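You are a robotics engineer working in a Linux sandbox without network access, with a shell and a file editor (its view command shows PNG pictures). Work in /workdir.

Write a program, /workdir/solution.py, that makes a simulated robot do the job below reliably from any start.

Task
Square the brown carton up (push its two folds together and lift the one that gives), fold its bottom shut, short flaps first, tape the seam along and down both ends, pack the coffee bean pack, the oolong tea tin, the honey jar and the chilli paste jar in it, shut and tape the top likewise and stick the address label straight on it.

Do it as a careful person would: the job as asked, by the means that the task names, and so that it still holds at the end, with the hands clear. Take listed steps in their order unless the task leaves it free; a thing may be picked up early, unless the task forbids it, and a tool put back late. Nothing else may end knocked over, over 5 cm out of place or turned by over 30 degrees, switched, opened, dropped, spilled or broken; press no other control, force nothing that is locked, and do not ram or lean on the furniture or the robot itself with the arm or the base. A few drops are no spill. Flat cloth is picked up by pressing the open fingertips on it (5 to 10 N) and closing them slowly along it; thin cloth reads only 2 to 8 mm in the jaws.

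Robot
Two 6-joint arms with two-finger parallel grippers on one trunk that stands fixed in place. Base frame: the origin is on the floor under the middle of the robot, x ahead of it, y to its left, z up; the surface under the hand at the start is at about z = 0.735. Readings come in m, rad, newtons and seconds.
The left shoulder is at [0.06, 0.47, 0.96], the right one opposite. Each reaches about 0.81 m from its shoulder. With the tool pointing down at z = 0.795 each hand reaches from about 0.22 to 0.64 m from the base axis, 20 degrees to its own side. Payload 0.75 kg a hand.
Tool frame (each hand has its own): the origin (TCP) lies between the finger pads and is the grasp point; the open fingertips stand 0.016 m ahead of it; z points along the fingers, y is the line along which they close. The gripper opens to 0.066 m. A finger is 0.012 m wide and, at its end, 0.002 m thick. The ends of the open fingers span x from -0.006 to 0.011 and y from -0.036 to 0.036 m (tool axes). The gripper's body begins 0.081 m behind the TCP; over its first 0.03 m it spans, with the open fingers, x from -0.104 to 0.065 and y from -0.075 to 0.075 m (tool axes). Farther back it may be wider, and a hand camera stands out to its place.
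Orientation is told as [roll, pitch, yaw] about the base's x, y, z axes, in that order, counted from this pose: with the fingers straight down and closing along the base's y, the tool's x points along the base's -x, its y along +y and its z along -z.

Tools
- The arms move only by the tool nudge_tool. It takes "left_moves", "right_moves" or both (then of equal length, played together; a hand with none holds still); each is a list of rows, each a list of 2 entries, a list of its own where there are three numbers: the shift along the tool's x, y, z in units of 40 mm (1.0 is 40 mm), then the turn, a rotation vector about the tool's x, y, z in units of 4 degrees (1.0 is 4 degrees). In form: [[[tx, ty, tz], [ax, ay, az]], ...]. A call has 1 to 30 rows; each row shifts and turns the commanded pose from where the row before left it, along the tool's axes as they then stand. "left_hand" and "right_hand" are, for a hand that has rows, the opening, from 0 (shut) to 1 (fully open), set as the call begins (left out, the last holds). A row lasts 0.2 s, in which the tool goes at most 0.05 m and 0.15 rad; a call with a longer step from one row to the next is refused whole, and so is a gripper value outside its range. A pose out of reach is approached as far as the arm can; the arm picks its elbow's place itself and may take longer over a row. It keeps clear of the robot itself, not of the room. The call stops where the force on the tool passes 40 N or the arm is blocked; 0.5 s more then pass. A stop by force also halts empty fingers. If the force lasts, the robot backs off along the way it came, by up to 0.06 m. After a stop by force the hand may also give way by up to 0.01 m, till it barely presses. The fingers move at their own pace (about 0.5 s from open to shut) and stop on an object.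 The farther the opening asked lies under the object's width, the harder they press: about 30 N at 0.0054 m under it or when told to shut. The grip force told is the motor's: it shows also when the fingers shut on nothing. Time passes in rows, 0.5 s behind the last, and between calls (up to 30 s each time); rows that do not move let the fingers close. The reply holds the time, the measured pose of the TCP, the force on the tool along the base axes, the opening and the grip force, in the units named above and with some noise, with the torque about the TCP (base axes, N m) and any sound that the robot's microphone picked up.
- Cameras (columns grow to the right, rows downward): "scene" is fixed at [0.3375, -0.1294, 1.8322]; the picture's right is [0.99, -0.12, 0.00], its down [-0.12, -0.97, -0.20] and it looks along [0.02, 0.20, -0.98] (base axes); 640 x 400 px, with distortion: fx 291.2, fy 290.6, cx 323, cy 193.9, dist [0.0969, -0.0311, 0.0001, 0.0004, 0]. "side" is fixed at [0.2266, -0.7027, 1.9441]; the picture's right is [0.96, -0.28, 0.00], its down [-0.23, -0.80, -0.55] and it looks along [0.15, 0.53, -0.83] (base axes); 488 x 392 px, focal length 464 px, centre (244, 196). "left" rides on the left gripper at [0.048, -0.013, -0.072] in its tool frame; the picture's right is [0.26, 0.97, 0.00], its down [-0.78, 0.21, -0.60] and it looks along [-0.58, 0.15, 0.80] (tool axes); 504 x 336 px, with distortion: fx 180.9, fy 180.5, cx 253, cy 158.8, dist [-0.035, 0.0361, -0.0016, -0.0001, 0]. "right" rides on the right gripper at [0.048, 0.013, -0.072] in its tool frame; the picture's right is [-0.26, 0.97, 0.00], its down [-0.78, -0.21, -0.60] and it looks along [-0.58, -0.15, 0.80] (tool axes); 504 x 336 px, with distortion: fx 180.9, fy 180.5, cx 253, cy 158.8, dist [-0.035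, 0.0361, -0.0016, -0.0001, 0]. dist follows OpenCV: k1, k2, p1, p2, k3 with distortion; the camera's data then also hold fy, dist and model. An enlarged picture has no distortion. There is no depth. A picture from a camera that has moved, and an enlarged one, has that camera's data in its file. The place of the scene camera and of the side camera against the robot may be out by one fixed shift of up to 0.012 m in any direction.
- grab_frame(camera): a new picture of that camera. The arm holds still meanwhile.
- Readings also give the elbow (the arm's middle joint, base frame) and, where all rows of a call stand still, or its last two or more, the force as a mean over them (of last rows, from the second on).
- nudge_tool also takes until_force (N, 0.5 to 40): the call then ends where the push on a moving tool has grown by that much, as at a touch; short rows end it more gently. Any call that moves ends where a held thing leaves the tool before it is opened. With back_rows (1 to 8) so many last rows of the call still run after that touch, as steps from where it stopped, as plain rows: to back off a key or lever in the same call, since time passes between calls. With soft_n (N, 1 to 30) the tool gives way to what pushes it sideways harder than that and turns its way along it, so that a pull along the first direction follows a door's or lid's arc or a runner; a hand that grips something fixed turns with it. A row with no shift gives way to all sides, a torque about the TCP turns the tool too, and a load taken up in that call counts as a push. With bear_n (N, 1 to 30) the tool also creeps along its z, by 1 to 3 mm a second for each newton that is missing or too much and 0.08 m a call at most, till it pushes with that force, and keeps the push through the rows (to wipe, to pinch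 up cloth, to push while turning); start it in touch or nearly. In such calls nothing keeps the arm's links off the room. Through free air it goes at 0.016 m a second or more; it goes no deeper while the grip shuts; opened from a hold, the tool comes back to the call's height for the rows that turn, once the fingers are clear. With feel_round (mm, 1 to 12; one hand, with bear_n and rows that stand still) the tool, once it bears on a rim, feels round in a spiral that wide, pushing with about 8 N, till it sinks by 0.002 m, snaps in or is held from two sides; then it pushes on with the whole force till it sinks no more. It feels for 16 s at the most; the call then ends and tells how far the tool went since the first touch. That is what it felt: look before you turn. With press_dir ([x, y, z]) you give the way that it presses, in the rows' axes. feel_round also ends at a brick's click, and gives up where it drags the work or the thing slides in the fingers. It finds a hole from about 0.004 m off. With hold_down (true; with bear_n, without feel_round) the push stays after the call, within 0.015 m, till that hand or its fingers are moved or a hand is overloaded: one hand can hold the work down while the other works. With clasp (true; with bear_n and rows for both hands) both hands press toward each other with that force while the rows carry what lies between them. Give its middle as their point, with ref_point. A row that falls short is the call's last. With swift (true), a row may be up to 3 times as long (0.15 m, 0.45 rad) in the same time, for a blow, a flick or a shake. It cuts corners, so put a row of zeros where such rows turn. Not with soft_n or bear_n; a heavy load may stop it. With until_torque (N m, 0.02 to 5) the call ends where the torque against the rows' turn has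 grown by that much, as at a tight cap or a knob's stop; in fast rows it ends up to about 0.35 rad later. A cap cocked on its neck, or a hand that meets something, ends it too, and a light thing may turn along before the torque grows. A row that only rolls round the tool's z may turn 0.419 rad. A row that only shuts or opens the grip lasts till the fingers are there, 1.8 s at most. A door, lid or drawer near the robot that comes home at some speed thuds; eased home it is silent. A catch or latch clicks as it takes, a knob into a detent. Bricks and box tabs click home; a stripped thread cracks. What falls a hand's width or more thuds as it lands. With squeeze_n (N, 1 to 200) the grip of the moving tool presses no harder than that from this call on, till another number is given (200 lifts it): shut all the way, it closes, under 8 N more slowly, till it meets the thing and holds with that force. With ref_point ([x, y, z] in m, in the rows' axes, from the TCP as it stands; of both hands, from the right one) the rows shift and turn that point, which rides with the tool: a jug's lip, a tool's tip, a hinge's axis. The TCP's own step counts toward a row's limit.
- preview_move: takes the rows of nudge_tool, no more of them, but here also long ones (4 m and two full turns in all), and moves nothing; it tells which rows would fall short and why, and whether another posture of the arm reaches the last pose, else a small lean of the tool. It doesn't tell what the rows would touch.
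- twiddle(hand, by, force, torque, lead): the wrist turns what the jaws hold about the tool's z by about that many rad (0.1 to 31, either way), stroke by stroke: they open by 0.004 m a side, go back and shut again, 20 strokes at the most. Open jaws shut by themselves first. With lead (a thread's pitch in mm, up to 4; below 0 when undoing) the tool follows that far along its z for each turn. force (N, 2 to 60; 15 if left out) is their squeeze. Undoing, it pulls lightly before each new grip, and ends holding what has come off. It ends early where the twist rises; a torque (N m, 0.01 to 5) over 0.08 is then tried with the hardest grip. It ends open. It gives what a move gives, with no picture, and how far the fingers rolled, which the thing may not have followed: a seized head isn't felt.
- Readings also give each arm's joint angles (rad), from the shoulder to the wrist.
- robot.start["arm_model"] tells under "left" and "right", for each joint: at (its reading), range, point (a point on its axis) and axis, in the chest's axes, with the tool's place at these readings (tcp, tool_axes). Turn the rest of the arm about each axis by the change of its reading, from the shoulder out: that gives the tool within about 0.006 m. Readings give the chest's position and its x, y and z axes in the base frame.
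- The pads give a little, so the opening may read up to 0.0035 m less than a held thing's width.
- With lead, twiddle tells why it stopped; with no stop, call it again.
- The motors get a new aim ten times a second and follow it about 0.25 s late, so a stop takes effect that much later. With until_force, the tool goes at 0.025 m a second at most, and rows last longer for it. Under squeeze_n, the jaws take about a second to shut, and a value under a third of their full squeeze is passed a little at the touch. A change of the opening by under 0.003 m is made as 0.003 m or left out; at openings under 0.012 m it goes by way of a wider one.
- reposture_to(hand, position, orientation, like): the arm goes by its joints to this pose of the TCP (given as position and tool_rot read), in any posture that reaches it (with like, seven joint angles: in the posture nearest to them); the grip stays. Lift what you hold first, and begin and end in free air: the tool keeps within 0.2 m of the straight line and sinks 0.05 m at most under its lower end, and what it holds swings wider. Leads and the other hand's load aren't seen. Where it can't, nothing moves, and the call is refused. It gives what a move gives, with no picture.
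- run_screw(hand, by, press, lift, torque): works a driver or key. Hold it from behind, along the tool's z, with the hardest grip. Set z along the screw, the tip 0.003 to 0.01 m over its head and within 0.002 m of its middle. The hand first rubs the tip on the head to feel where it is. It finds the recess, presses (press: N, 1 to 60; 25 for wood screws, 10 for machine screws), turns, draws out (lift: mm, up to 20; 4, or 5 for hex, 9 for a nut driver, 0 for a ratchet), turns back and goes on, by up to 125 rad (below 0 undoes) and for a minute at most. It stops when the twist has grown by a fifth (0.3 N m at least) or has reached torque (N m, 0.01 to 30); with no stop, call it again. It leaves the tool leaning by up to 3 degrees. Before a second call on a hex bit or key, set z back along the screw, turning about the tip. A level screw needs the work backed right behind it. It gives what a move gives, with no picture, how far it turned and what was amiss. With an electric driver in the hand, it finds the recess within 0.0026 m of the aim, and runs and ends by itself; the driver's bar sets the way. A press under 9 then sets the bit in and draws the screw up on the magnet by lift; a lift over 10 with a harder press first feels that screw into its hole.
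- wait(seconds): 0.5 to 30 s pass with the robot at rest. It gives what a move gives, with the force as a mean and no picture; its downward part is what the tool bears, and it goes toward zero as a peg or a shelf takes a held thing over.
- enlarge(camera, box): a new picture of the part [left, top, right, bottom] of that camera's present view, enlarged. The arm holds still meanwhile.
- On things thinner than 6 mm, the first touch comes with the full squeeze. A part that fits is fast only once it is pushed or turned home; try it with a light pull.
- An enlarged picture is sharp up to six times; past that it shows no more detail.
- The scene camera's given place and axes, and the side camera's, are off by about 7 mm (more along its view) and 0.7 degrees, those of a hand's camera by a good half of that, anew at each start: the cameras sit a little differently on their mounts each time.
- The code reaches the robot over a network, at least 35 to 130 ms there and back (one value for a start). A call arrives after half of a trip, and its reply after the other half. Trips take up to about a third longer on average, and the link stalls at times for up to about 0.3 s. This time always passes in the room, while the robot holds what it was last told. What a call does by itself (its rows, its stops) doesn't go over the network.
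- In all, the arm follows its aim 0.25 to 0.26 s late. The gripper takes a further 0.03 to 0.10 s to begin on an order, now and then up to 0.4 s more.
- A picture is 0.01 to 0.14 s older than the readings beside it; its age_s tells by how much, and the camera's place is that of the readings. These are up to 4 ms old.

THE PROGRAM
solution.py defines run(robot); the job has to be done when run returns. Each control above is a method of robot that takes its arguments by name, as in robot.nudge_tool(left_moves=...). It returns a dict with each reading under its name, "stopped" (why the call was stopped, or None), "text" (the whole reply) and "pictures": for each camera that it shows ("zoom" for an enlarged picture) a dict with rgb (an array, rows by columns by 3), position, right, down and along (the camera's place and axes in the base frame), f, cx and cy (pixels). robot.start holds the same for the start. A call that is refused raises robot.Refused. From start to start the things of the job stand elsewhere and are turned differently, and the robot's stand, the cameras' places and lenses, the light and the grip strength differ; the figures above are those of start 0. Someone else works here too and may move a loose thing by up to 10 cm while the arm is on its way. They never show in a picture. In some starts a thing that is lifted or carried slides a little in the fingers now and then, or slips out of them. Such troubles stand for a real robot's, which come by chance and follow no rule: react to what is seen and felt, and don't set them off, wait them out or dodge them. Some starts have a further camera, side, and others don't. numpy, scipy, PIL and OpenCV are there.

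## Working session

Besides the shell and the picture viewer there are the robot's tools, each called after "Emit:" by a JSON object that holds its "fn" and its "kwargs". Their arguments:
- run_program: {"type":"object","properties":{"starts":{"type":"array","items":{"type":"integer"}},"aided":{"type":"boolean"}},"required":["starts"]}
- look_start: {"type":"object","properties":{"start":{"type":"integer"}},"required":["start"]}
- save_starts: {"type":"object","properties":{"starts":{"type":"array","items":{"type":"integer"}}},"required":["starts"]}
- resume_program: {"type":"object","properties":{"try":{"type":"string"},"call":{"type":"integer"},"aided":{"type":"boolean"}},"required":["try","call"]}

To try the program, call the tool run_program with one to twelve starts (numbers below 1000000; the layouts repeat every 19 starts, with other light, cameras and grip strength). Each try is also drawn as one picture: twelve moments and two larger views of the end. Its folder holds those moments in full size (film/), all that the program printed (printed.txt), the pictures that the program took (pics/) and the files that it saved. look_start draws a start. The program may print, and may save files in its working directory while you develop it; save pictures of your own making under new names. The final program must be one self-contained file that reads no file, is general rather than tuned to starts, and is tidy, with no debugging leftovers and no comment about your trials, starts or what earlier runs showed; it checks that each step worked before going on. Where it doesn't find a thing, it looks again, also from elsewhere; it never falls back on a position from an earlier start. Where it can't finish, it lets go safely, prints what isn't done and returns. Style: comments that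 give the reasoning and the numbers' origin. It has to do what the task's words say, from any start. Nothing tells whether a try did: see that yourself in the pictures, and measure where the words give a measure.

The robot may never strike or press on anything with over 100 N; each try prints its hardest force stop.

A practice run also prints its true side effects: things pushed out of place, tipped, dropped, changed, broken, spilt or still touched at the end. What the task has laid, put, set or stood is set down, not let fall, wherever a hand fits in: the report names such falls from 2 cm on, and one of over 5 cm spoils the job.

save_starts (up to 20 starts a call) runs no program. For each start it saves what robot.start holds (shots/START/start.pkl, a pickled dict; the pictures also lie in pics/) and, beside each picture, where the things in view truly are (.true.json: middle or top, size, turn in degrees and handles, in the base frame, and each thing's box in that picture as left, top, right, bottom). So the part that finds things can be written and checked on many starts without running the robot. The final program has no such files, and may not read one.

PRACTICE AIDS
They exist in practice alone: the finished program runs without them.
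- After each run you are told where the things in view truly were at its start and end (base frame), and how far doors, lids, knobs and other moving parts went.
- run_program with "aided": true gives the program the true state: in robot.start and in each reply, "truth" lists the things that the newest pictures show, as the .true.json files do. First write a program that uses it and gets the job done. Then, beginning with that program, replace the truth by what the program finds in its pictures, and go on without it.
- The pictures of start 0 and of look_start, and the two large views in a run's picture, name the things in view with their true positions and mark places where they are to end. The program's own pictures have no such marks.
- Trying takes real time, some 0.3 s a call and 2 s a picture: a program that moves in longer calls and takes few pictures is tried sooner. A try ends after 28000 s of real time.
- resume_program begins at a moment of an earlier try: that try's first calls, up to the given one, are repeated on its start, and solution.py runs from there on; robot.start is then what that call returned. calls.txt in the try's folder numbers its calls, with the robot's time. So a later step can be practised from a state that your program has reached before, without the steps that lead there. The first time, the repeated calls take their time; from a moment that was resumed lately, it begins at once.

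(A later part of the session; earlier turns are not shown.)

View /workdir/v/m.png

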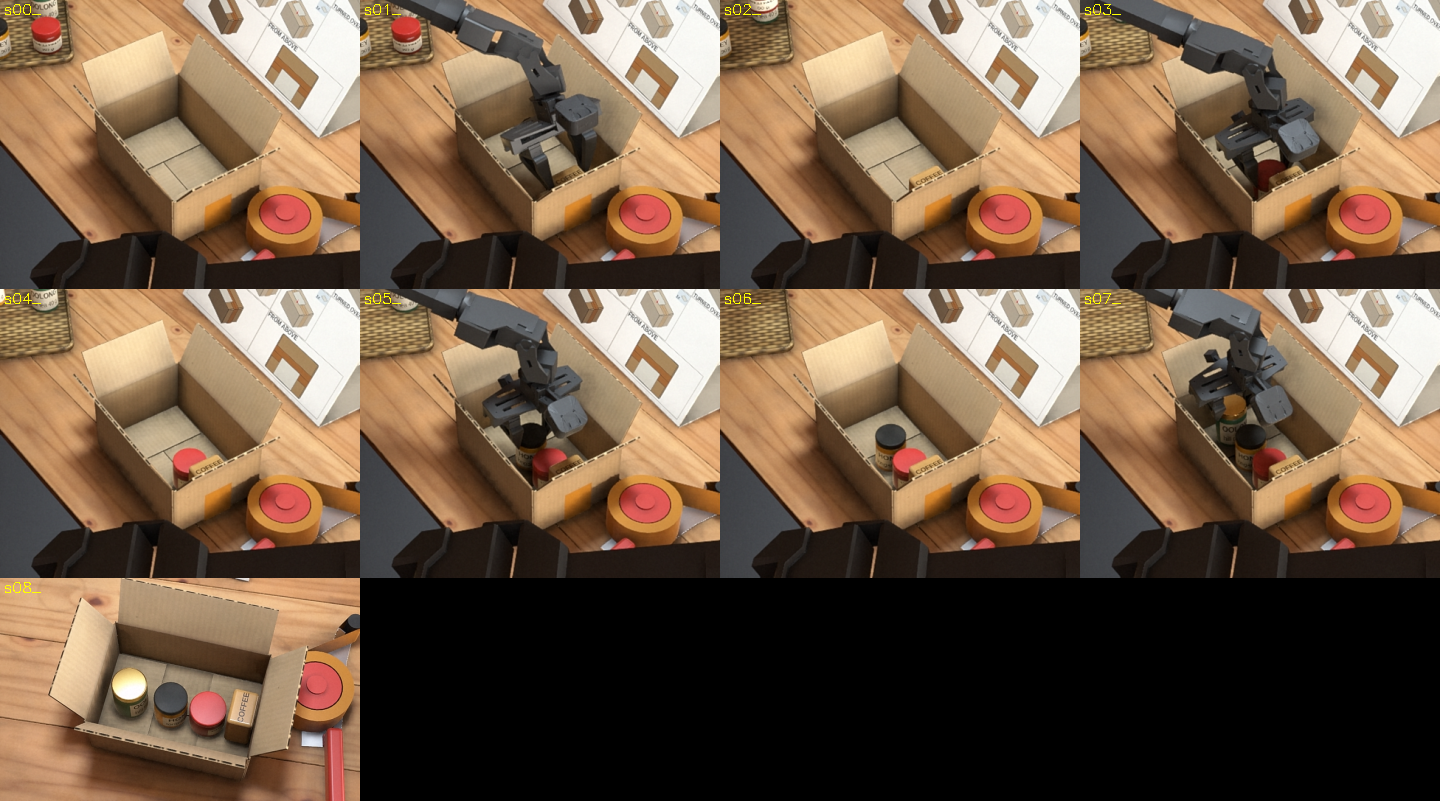

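```bash
cd /workdir; ls; ls x src runs | head -150; wc -l src/*
```

```text
L
build.py
dry
e1.py
mont.py
pics
runs
shots
solution.py
src
start0
v
x
runs:
002_start7
003_start7
004_start7
005_start7
006_start0
006_start16
006_start7
007_start16
008_start7
009_start7
010_start7
011_start7
012_start7
013_start7
014_start7
015_start7
016_start7
017_start0
017_start7
018_start7
019_start7
020_start7
021_start7
022_start7
023_start7
024_start7
025_start7
026_start7
027_start7
028_start7
029_start7
030_start7
031_start7
032_start7
033_start7
034_start7
035_start7
036_start7
037_start7
038_start7
039_start7
040_start7
041_start7
042_start16
042_start7
043_start7
044_start7
045_start7
046_start7
047_start7
048_start7
049_start7
050_start7
051_start7
052_start7
053_start7
054_start7
055_start7
056_start7
057_start7
058_start7
059_start7
060_start7
061_start7
062_start7
063_start7
064_start7
065_start7
066_start7
067_start7
068_start7
069_start7
070_start7
071_start7
072_start7
073_start7
074_start7
075_start7
076_start7
077_start7
078_start7
079_start7
080_start7
081_start7
083_start7

src:
a_math.py
b_rig.py
d_steps.py

x:
__pycache__
cal1.py
cal2.py
cal2r.py
cal2w.py
cal3.py
cal4.py
cal5.py
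cal6.py
dev.py
devtools.py
e_clasp.py
e_gun.py
e_hold.py
e_long1.py
e_long2.py
e_long3.py
e_long4.py
e_long5.py
e_long6.py
e_long7.py
e_overbend.py
e_short.py
e_square.py
e_square2.py
e_stand.py
e_t1.py
e_tape1.py
e_tape2.py
e_tape3.py
e_tape4.py
fit16.pkl
fit7.pkl
fr.py
fr2.py
fr3.py
full.py
lib0.py
loc0.pkl
loc16.pkl
loc7.pkl
locr7.pkl
locw16.pkl
locw7.pkl
off0.pkl
off16.pkl
off7.pkl
plot.py
rect.py
t1.py
t2.py
  152 src/a_math.py
  366 src/b_rig.py
  399 src/d_steps.py
  917 total
```

```bash
cd /workdir; cat src/a_math.py src/b_rig.py
```

```text
import cv2
import numpy as np
from scipy.optimize import least_squares
from scipy.spatial.transform import Rotation

# ------------------------------------------------------------------ geometry
# A pose is a pair (position, rotation matrix); the matrix's columns are the frame's axes in the base frame.

X, Y, Z = np.eye(3)
DEG = np.pi / 180
TABLE = 0.735                       # height of the table top, as the task gives it
DOWN = np.diag([-1.0, 1.0, -1.0])   # the tool's axes at roll = pitch = yaw = 0


class Trouble(Exception):
    """A step cannot go on; the text says why."""


def vec(*values):
    return np.array(values, float)


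def norm(v):
    return float(np.linalg.norm(v))


def unit(v):
    return np.asarray(v, float) / norm(v)


def rot_x(a):
    c, s = np.cos(a), np.sin(a)
    return np.array([[1, 0, 0], [0, c, -s], [0, s, c]])


def rot_y(a):
    c, s = np.cos(a), np.sin(a)
    return np.array([[c, 0, s], [0, 1, 0], [-s, 0, c]])


def rot_z(a):
    c, s = np.cos(a), np.sin(a)
    return np.array([[c, -s, 0], [s, c, 0], [0, 0, 1]])


def rot(v):
    """Rotation matrix of a rotation vector."""
    return cv2.Rodrigues(np.asarray(v, float))[0]


def rotvec(m):
    return Rotation.from_matrix(m).as_rotvec()


def wrap(a, period=2 * np.pi):
    return (a + period / 2) % period - period / 2


def heading(v):
    return float(np.arctan2(v[1], v[0]))


def axes_zy(z, y):
    """Tool axes with the fingers along z and closing as nearly along y as that allows."""
    z = unit(z)
    y = unit(y - z * (y @ z))
    return np.c_[np.cross(y, z), y, z]


def axes_zx(z, x):
    """Tool axes with the fingers along z and the camera's side as nearly toward x as that allows."""
    return axes_zy(z, np.cross(z, x))


def compose(a, b):
    return a[0] + a[1] @ b[0], a[1] @ b[1]


def place(pose, point):
    """Where a point that is given in a pose's frame lies."""
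    return pose[0] + pose[1] @ point


def posed(axes, point, at):
    """The pose with these axes that has its own `point` at the place `at`."""
    return at - axes @ point, axes


def invert(a):
    return -a[1].T @ a[0], a[1].T


def between(a, b, t):
    return a[0] + (b[0] - a[0]) * t, a[1] @ rot(rotvec(a[1].T @ b[1]) * t)


def shifted(pose, d):
    return pose[0] + d, pose[1]


# ---------------------------------------------------------------- kinematics
# Link lengths, shoulder places and joint ranges are those of robot.start["arm_model"]. Its third joint is fixed and
# left out, and the left arm's yaw and roll joints count the other way round.

HANDS = ("left", "right")
SIGN = {"left": -1, "right": 1}
SHOULDER = {"left": vec(0.06, 0.47, 0.96), "right": vec(0.06, -0.47, 0.96)}
UPPER_ARM, UPPER_ARM_CRANK = np.hypot(0.3, 0.06), np.arctan2(0.06, 0.3)
FOREARM, WRIST_TO_TCP = 0.3, 0.2
JOINT_LOW = vec(-3.054, -1.815, 0.035, -3.054, -1.832, -3.054)
JOINT_HIGH = vec(3.054, 1.221, 3.106, 3.054, 2.199, 3.054)
FLANGE = np.array([[0, 0, 1.0], [0, 1, 0], [-1, 0, 0]])
TIP = 0.016                         # the fingertips stand this far ahead of the TCP


def other_hand(hand):
    return "right" if hand == "left" else "left"


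def links(hand, q):
    """Elbow, wrist centre and tool pose at the joint angles q."""
    s = SIGN[hand]
    base = rot_z(s * q[0])
    elbow = SHOULDER[hand] + base @ vec(np.sin(q[1] + UPPER_ARM_CRANK), 0, np.cos(q[1] + UPPER_ARM_CRANK)) * UPPER_ARM
    fore = base @ rot_y(q[1] + q[2] - np.pi / 2)
    wrist = elbow + fore[:, 0] * FOREARM
    tool = fore @ rot_x(s * q[3]) @ rot_y(q[4]) @ rot_x(s * q[5]) @ FLANGE
    return elbow, wrist, (wrist + tool[:, 2] * WRIST_TO_TCP, tool)


def forward(hand, q):
    return links(hand, q)[2]


def postures(hand, pose):
    """The two elbow-up sets of joint angles that give the pose (wrist bent either way); none if out of reach."""
    s = SIGN[hand]
    w = pose[0] - pose[1][:, 2] * WRIST_TO_TCP - SHOULDER[hand]
    d = norm(w)
    if not 0.05 < d < UPPER_ARM + FOREARM - 1e-4:
        return []
    yaw = heading(w)
    lift = np.arctan2(np.hypot(w[0], w[1]), w[2]) - np.arccos((UPPER_ARM**2 + d * d - FOREARM**2) / (2 * UPPER_ARM * d))
    bend = np.pi - np.arccos((UPPER_ARM**2 + FOREARM**2 - d * d) / (2 * UPPER_ARM * FOREARM))
    m = (rot_z(yaw) @ rot_y(lift + bend - np.pi / 2)).T @ pose[1] @ FLANGE.T
    return [vec(s * yaw, lift - UPPER_ARM_CRANK, bend + UPPER_ARM_CRANK, s * np.arctan2(k * m[1, 0], -k * m[2, 0]),
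                k * np.arccos(np.clip(m[0, 0], -1, 1)), s * np.arctan2(k * m[0, 1], k * m[0, 2])) for k in (1, -1)]


def slack(q):
    """How far (rad) a posture is from the joints' ends, the stretched elbow and the straight (singular) wrist."""
    return float(min((q - JOINT_LOW).min(), (JOINT_HIGH - q).min(), q[2] - 0.36, abs(q[4]) - 0.1))


# -------------------------------------------------------------------- motion

# The soft joints come to rest short of their command: by their friction, against the way they last moved, and by
# their sag. Both are added to the command beforehand. The figures are command minus reading in free moves; at the
# shoulder they grow with the lever (m) on which the arm's weight hangs.
FRICTION = vec(0.15, 0.5, 0.4, 0.1, 0.2, 0.1) * DEG
SAG = vec(0, 0, 0.2, 0, 0, 0) * DEG
FRICTION_PER_LEVER = vec(0, 1.4, 0, 0, 0, 0) * DEG
SAG_PER_LEVER = vec(0, 2.2, 0, 0, 0, 0) * DEG
MAX_OPENING = 0.066


# For planning, a hand is a set of balls [x, y, z, radius] in tool axes, after the task's figures and the hand cameras'
# pictures: one finger (counted from its pad), then the rail, the two camera housings, the motor and the wrist.
FINGER_BALLS = np.array([[0, 0.002, 0.012, 0.005], [0, 0.004, 0, 0.008], [0, 0.009, -0.02, 0.014],
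                         [0, 0.014, -0.045, 0.02], [0, 0.016, -0.065, 0.022]])
HAND_BALLS = np.array([[0, y, -0.088, 0.026] for y in (-0.054, -0.018, 0.018, 0.054)] + [
    [0.05, 0, -0.08, 0.022], [-0.045, 0, -0.115, 0.025], [-0.082, 0, -0.125, 0.032],
    [0, 0, -0.125, 0.04], [0, 0, -0.165, 0.036], [0, 0, -0.2, 0.04]])
NO_BALLS = np.zeros((0, 4))


def balls_at(pose, balls):
    return np.c_[pose[0] + balls[:, :3] @ pose[1].T, balls[:, 3]]


def ball_gap(a, b):
    return float((np.linalg.norm(a[:, None, :3] - b[None, :, :3], axis=2) - a[:, None, 3] - b[None, :, 3]).min())


class Room:
    """The things to keep clear of, as boxes (pose, half sizes) by name."""

    def __init__(self):
        self.boxes = {}
        self.put("table", vec(0.6, 0, TABLE - 0.2), np.eye(3), vec(0.8, 1.5, 0.2))
        self.put("platform", vec(-0.08, 0, 0.8), np.eye(3), vec(0.25, 0.7, 0.08))       # the plate that bears the arms
        self.put("mast", vec(-0.2, 0, 1.2), np.eye(3), vec(0.1, 0.2, 0.5))

    def put(self, name, centre, axes, half):
        self.boxes[name] = centre, axes, half

    def gaps(self, balls, skip=()):
        """For balls of any array shape: the distance of each from the nearest box."""
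        out = np.inf
        for name, (centre, axes, half) in self.boxes.items():
            if name not in skip:
                d = np.abs((balls[..., :3] - centre) @ axes) - half
                out = np.minimum(out, np.linalg.norm(np.maximum(d, 0), axis=-1) + np.minimum(d.max(-1), 0))
        return out - balls[..., 3]


class Arm:
    """What is known of one arm. True joint angles are the readings plus `offset`."""

    def __init__(self, hand, reading):
        self.hand = hand
        self.offset = np.zeros(6)
        self.mount = np.zeros(6)        # shift and turn of the hand camera on its mount, in tool axes
        self.trim = np.zeros((6, 2))    # for each joint: the bias and the friction that it shows beyond the figures
        self.doubt = np.tile(np.diag([0.4 * DEG, 0.15 * DEG]) ** 2, (6, 1, 1))     # and their covariance
        self.load = NO_BALLS            # what the hand carries
        self.restart(reading)

    def restart(self, reading):
        """At the start and after a stop the robot's commanded pose is the measured one."""
        self.goal = reading             # the joint readings that are aimed at
        self.command = forward(self.hand, reading)      # copy of the robot's commanded pose, from which its rows count
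        self.way = np.zeros(6)          # -1..1 for each joint: the side of its friction that it leans on
        self.doubt[:, 0, 0] += (0.3 * DEG) ** 2

    def aim(self, q):
        """Makes q the goal and returns the pose to command for it."""
        self.way = np.clip(self.way + np.clip((q - self.goal) / (0.06 * DEG), -1, 1), -1, 1)
        self.doubt[:, 0, 0] += (0.07 * DEG) ** 2 * np.abs(q - self.goal).max() / DEG / 3
        self.goal = q
        elbow, wrist, (tcp, _) = links(self.hand, q)
        lever = (0.5 * elbow + 0.5 * wrist + 0.25 * tcp - 1.25 * SHOULDER[self.hand]) @ rot_z(SIGN[self.hand] * q[0])[:, 0]
        friction = FRICTION + FRICTION_PER_LEVER * lever + self.trim[:, 1]
        return forward(self.hand, q + friction * self.way - SAG - SAG_PER_LEVER * lever + self.trim[:, 0])

    def learn(self, reading, before):
        """A Kalman step on the trim, from the joints that were sliding in a free move or fell short of their goal."""
        for j, miss in enumerate(np.clip(self.goal - reading, -1.5 * DEG, 1.5 * DEG)):
            way = self.way[j]
            if abs(way) == 1 and (miss * way > 0 or (reading[j] - before[j]) * way > 0.2 * DEG):
                seen = self.doubt[j] @ vec(1, way)
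                gain = seen / (seen @ vec(1, way) + (0.12 * DEG) ** 2)
                self.trim[j] += gain * miss
                self.doubt[j] += np.diag([(0.08 * DEG) ** 2, 0]) - np.outer(gain, seen)

    def solve(self, pose, near):
        """Joint readings for a true pose, in the posture nearest to `near`; None if there is none."""
        found = [q - self.offset for q in postures(self.hand, pose)]
        return min(found, key=lambda q: np.abs(q - near).sum()) if found else None

    def track(self, poses, start):
        """Joint readings along closely spaced poses; None where the arm cannot follow them without a jump."""
        out = []
        for pose in poses:
            q = self.solve(pose, start)
            if q is None or slack(q) < 0.04 or np.abs(q - start).max() > 0.7:
                return None
            out.append(q)
            start = q
        return out

    @staticmethod
    def sweep(start, end):
        """Closely spaced joint readings from start to end, each joint turning its own way.

        Rows tell only the tool's pose, which does not fix the forearm's roll while the wrist is straight. So that roll
        waits there, the hand's roll standing in for it, and the straight wrist itself is stepped over in one row."""
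        track = np.linspace(start, end, 400)
        share = np.cumsum(np.clip(np.abs(track[:, 4]) - 0.1, 0.001, 0.4))
        late = start[3] + (end[3] - start[3]) * (share - share[0]) / (share[-1] - share[0]) - track[:, 3]
        track += np.outer(late, vec(0, 0, 0, 1, 0, -1))
        kept = [start]
        for q in track[np.abs(track[:, 4]) > 0.045]:
            if np.abs(q - kept[-1]).max() > 0.085 or abs(q[4]) < 0.05 < abs(kept[-1][4]) or q[4] * kept[-1][4] < 0:
                kept.append(q)
        return np.array(kept[1:] + [end])

    def balls(self, q, opening):
        """Hand, load and forearm at the joint readings q."""
        elbow, wrist, tool = links(self.hand, q + self.offset)
        finger = FINGER_BALLS + vec(0, opening / 2, 0, 0)
        forearm = [[*(wrist + (elbow - wrist) * t), 0.04] for t in (0.2, 0.4, 0.6, 0.8, 1.0)]
        return np.r_[balls_at(tool, np.r_[finger, finger * vec(1, -1, 1, 1), HAND_BALLS, self.load]), forearm]


class Rig:
    """Moves both arms in true coordinates and keeps the newest readings."""

    def __init__(self, robot):
        self.robot = robot
        self.room = Room()
        self.reading = robot.start
        self.arms = {hand: Arm(hand, self.joints(hand)) for hand in HANDS}
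        self.before = {hand: self.joints(hand) for hand in HANDS}      # the joints before the last call

    def joints(self, hand):
        """The joint readings, made to agree with the TCP's position, which is read five times as finely."""
        q = np.delete(vec(*self.reading[hand + "_joint angles"]), 2)
        near = [p for p in postures(hand, (vec(*self.reading[hand + "_position"]), forward(hand, q)[1]))
                if np.abs(p - q).max() < 2 * DEG]
        return near[0] if near else q

    def pose(self, hand):
        """Where the tool truly is."""
        return forward(hand, self.joints(hand) + self.arms[hand].offset)

    def goal(self, hand):
        """Where the tool was last sent."""
        return forward(hand, self.arms[hand].goal + self.arms[hand].offset)

    def width(self, hand):
        return self.reading[hand + "_width"]

    def force(self, hand):
        return vec(*self.reading[hand + "_ft_force"])

    def send(self, commands, opening=None, **options):
        """Plays commanded poses as rows, 30 to a call. Returns False if the robot stopped or fell short."""
        commands = self.sample(commands, 0.048, 0.145, {hand: self.arms[hand].command for hand in commands})
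        count = len(next(iter(commands.values())))
        for first in range(0, count, 30):
            call = dict(options)
            for hand, poses in commands.items():
                arm, rows = self.arms[hand], []
                for pose in poses[first:first + 30]:
                    shift, turn = compose(invert(arm.command), pose)
                    rows.append([(shift / 0.04).tolist(), (rotvec(turn) / (4 * DEG)).tolist()])
                    arm.command = pose
                call[hand + "_moves"] = rows
                if opening and hand in opening:
                    call[hand + "_hand"] = float(np.clip(opening[hand] / MAX_OPENING, 0, 1))
            self.before.update({hand: self.joints(hand) for hand in commands})
            self.reading = self.robot.nudge_tool(**call)
            log_move(self, commands)  # DEV
            if self.reading["stopped"] or "out of reach" in self.reading["text"]:
                for hand in commands:
                    self.arms[hand].restart(self.joints(hand))
                return False
        return True

    def follow(self, tracks, opening=None, **options):
        """Plays tracks of joint readings."""
        return self.send({hand: [self.arms[hand].aim(q) for q in track] for hand, track in tracks.items()},
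                         opening, **options)

    def sample(self, routes, step, turn, starts=None):
        """Cuts routes (lists of poses, equally long for both hands) into steps that the hands take together."""
        out = {hand: [starts[hand] if starts else self.goal(hand)] for hand in routes}
        for i in range(len(next(iter(routes.values())))):
            legs = {hand: (out[hand][-1], route[i]) for hand, route in routes.items()}
            n = int(np.ceil(max(max(norm(b[0] - a[0]) / step, norm(rotvec(a[1].T @ b[1])) / turn, 0.5)
                                for a, b in legs.values())))
            for hand, (a, b) in legs.items():
                out[hand] += [between(a, b, (k + 1) / n) for k in range(n)]
        return {hand: poses[1:] for hand, poses in out.items()}

    def plan(self, hand, route, step=0.03, turn=0.15):
        """The track of joint readings along a route, or None. Of two wrist postures with slack, the nearer is taken."""
        arm = self.arms[hand]
        poses = route[:1] + self.sample({hand: route[1:]}, step, turn, {hand: route[0]})[hand]
        tracks = [arm.track(poses, q - arm.offset) for q in postures(hand, route[0])]
        return max((t for t in tracks if t), default=None,
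                   key=lambda t: min(0.3, *map(slack, t)) - 0.02 * np.abs(t[0] - arm.goal).sum())

    def move(self, routes, step=0.025, turn=0.11, opening=None, **options):
        """Takes one or both tools in straight lines through the given poses; step and turn are per 0.2 s row."""
        routes = {hand: route if isinstance(route, list) else [route] for hand, route in routes.items()}
        tracks = {}
        for hand, poses in self.sample(routes, step, turn).items():
            tracks[hand] = self.arms[hand].track(poses, self.arms[hand].goal)
            if tracks[hand] is None:
                raise Trouble(f"the {hand} arm cannot reach along the way it needs")
        return self.follow(tracks, opening, **options)

    def miss(self, hand, point=vec(0, 0, TIP)):
        """From where that point of the tool was sent to where it is."""
        return place(self.pose(hand), point) - place(self.goal(hand), point)

    def settle(self, *hands, point=vec(0, 0, TIP), within=0.0015, rounds=4):
        """In free air: learns from what is left between goal and reading, and works it off at that point of the tool.

        A hand that still misses by 4 mm leans on something. What it has learnt is then dropped, and False returned."""
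        trims = {hand: self.arms[hand].trim.copy() for hand in hands}
        for left in range(rounds, -1, -1):
            tracks = {}
            for hand in hands:
                arm, q = self.arms[hand], self.joints(hand)
                arm.learn(q, self.before[hand])
                self.before[hand] = q
                if left and np.abs(self.miss(hand, point)).max() > within:
                    miss = arm.goal - q
                    arm.way = np.where(np.abs(miss) > 0.07 * DEG, np.sign(miss), 0.5 * arm.way)
                    tracks[hand] = [arm.goal] * 2
            if not tracks or not self.follow(tracks):
                break
            hands = tuple(tracks)
        held = [hand for hand in trims if norm(self.miss(hand, point)) > 0.004]
        for hand in held:
            self.arms[hand].trim = trims[hand]
        return not held

    def grip(self, opening, rows=3, **options):
        """Sets the openings (m) while the arms stand still."""
        return self.send({hand: [self.arms[hand].command] * rows for hand in opening}, opening, **options)

    def swing(self, hand, q, point=None):
        """Goes evenly by the joints to the joint readings q: unlike a straight move, this can pass the straight wrist.

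        With a `point` of the tool, the first three joints bend the way so that this point goes straight."""
        arm = self.arms[hand]
        track = arm.sweep(arm.goal, q)
        if point is not None:
            def at(p):
                return place(forward(hand, p + arm.offset), point)

            for p, target in zip(track, np.linspace(at(arm.goal), at(q), len(track) + 1)[1:]):
                p[:3] = least_squares(lambda x: at(np.r_[x, p[3:]]) - target, p[:3]).x
        if not self.follow({hand: track}):
            raise Trouble(f"the {hand} arm was stopped on its way")
        if np.abs(self.joints(hand) - q).max() > 0.3:
            # Rows tell only the tool's pose, and the robot has reached it with the wrist bent the other way.
            self.reading = self.robot.reposture_to(
                hand=hand, position=arm.command[0].tolist(), like=np.insert(q, 2, 0.0).tolist(),
                orientation=Rotation.from_matrix(arm.command[1] @ DOWN).as_euler("xyz").tolist())
            log_move(self, [hand])  # DEV

    # ------------------------------------------------------------ planning

    def gaps(self, hand, track, skip=(), opening=None):
        """For each posture of a track: how far the arm is from the room's things and, unless skipped, the other arm."""
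        opening = self.width(hand) if opening is None else opening
        balls = np.array([self.arms[hand].balls(q, opening) for q in track])
        gaps = self.room.gaps(balls, skip).min(axis=1)
        other = other_hand(hand)
        if other not in skip:
            there = self.arms[other].balls(self.arms[other].goal, self.width(other))
            gaps = np.minimum(gaps, [ball_gap(b, there) for b in balls])
        return gaps

    def merit(self, hand, route, skip=(), opening=None):
        """(merit, track) of a route. 1 is 0.22 rad of slack and 12 mm of room or more; under 0 it does not work."""
        track = self.plan(hand, route)
        if track is None:
            return -9.0, None
        return min(min(map(slack, track)) / 0.22, self.gaps(hand, track, skip, opening).min() / 0.012, 1.0), track

    def choose(self, options, routes_of, what, skip=(), opening=None):
        """The first option whose routes ({hand: poses}) have full merit, else the best; with its routes and tracks."""
        best = 0.0, None
        for option in options:
            routes, tracks, worst = routes_of(option), {}, 1.0
            for hand, route in routes.items():
                if worst > best[0]:
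                    merit, tracks[hand] = self.merit(hand, route, tuple(skip) + tuple(routes), opening)
                    worst = min(worst, merit)
            if worst > best[0]:
                best = worst, (option, routes, tracks)
            if worst == 1.0:
                break
        log_choice(what, best)  # DEV
        if best[1] is None:
            raise Trouble(f"there is no room or reach to {what}")
        return best[1]

    def travel(self, hand, q, skip=()):
        """Takes a hand through free air to the joint readings q: straight if it can, else by the joints and round."""
        arm = self.arms[hand]
        start, end = self.goal(hand), forward(hand, q + arm.offset)
        ends = self.gaps(hand, [arm.goal, q], skip)

        def margin(track):
            # 30 mm of room are wanted, less near an end that has less itself.
            at = np.array([forward(hand, p + arm.offset)[0] for p in track])
            wanted = np.minimum(0.03, np.minimum(ends[0] + 0.3 * np.linalg.norm(at - start[0], axis=1),
                                                 ends[1] + 0.3 * np.linalg.norm(at - end[0], axis=1)))
            return (self.gaps(hand, track, skip) - wanted).min()

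        line = arm.track(self.sample({hand: [end]}, 0.035, 0.12)[hand], arm.goal)
        if line and np.abs(line[-1] - q).max() < 0.01 and min(map(slack, line)) > min(0.2, slack(q), slack(arm.goal)) - 0.02 \
                and margin(line) > -0.004:
            self.follow({hand: line})
            return
        best = -0.02, None
        for stops in self.detours(hand, q):
            legs = zip([arm.goal] + stops, stops)
            value = margin([p for a, b in legs for p in arm.sweep(a, b)])
            if value > best[0]:
                best = value, stops
            if value > -0.004:
                break
        if best[1] is None:
            raise Trouble(f"the {hand} arm finds no free way")
        for stop in best[1]:
            self.swing(hand, stop)

    def detours(self, hand, q):
        """Lists of stops that end at q, the short ones first: none, then over the start, over the end and over both."""
        arm = self.arms[hand]

        def over(p):
            pose = forward(hand, p + arm.offset)
            home = unit((SHOULDER[hand] - pose[0]) * vec(1, 1, 0))
            found = [arm.solve(shifted(pose, Z * up + home * back), p)
                     for up, back in ((0.08, 0), (0.08, 0.08), (0.16, 0.05), (0.16, 0.15), (0.25, 0.15), (0.04, 0.2))]
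            return [f for f in found if f is not None and slack(f) > 0.04]

        first, last = over(arm.goal), over(q)
        ways = [[q]] + [[p, q] for p in first + last] + [[a, b, q] for a in first for b in last]
        return sorted(ways, key=lambda way: len(way) + np.abs(np.diff([arm.goal] + way, axis=0))[:, :3].sum())

    def enter(self, options, routes_of, what, skip=(), opening=None):
        """Chooses among routes and takes the hands to their first poses; returns the option and its routes."""
        option, routes, tracks = self.choose(options, routes_of, what, skip, opening)
        if opening is not None and any(abs(self.width(hand) - opening) > 0.004 for hand in routes):
            self.grip({hand: opening for hand in routes}, rows=1)
        for hand, track in tracks.items():
            self.travel(hand, track[0])
        return option, routes
```

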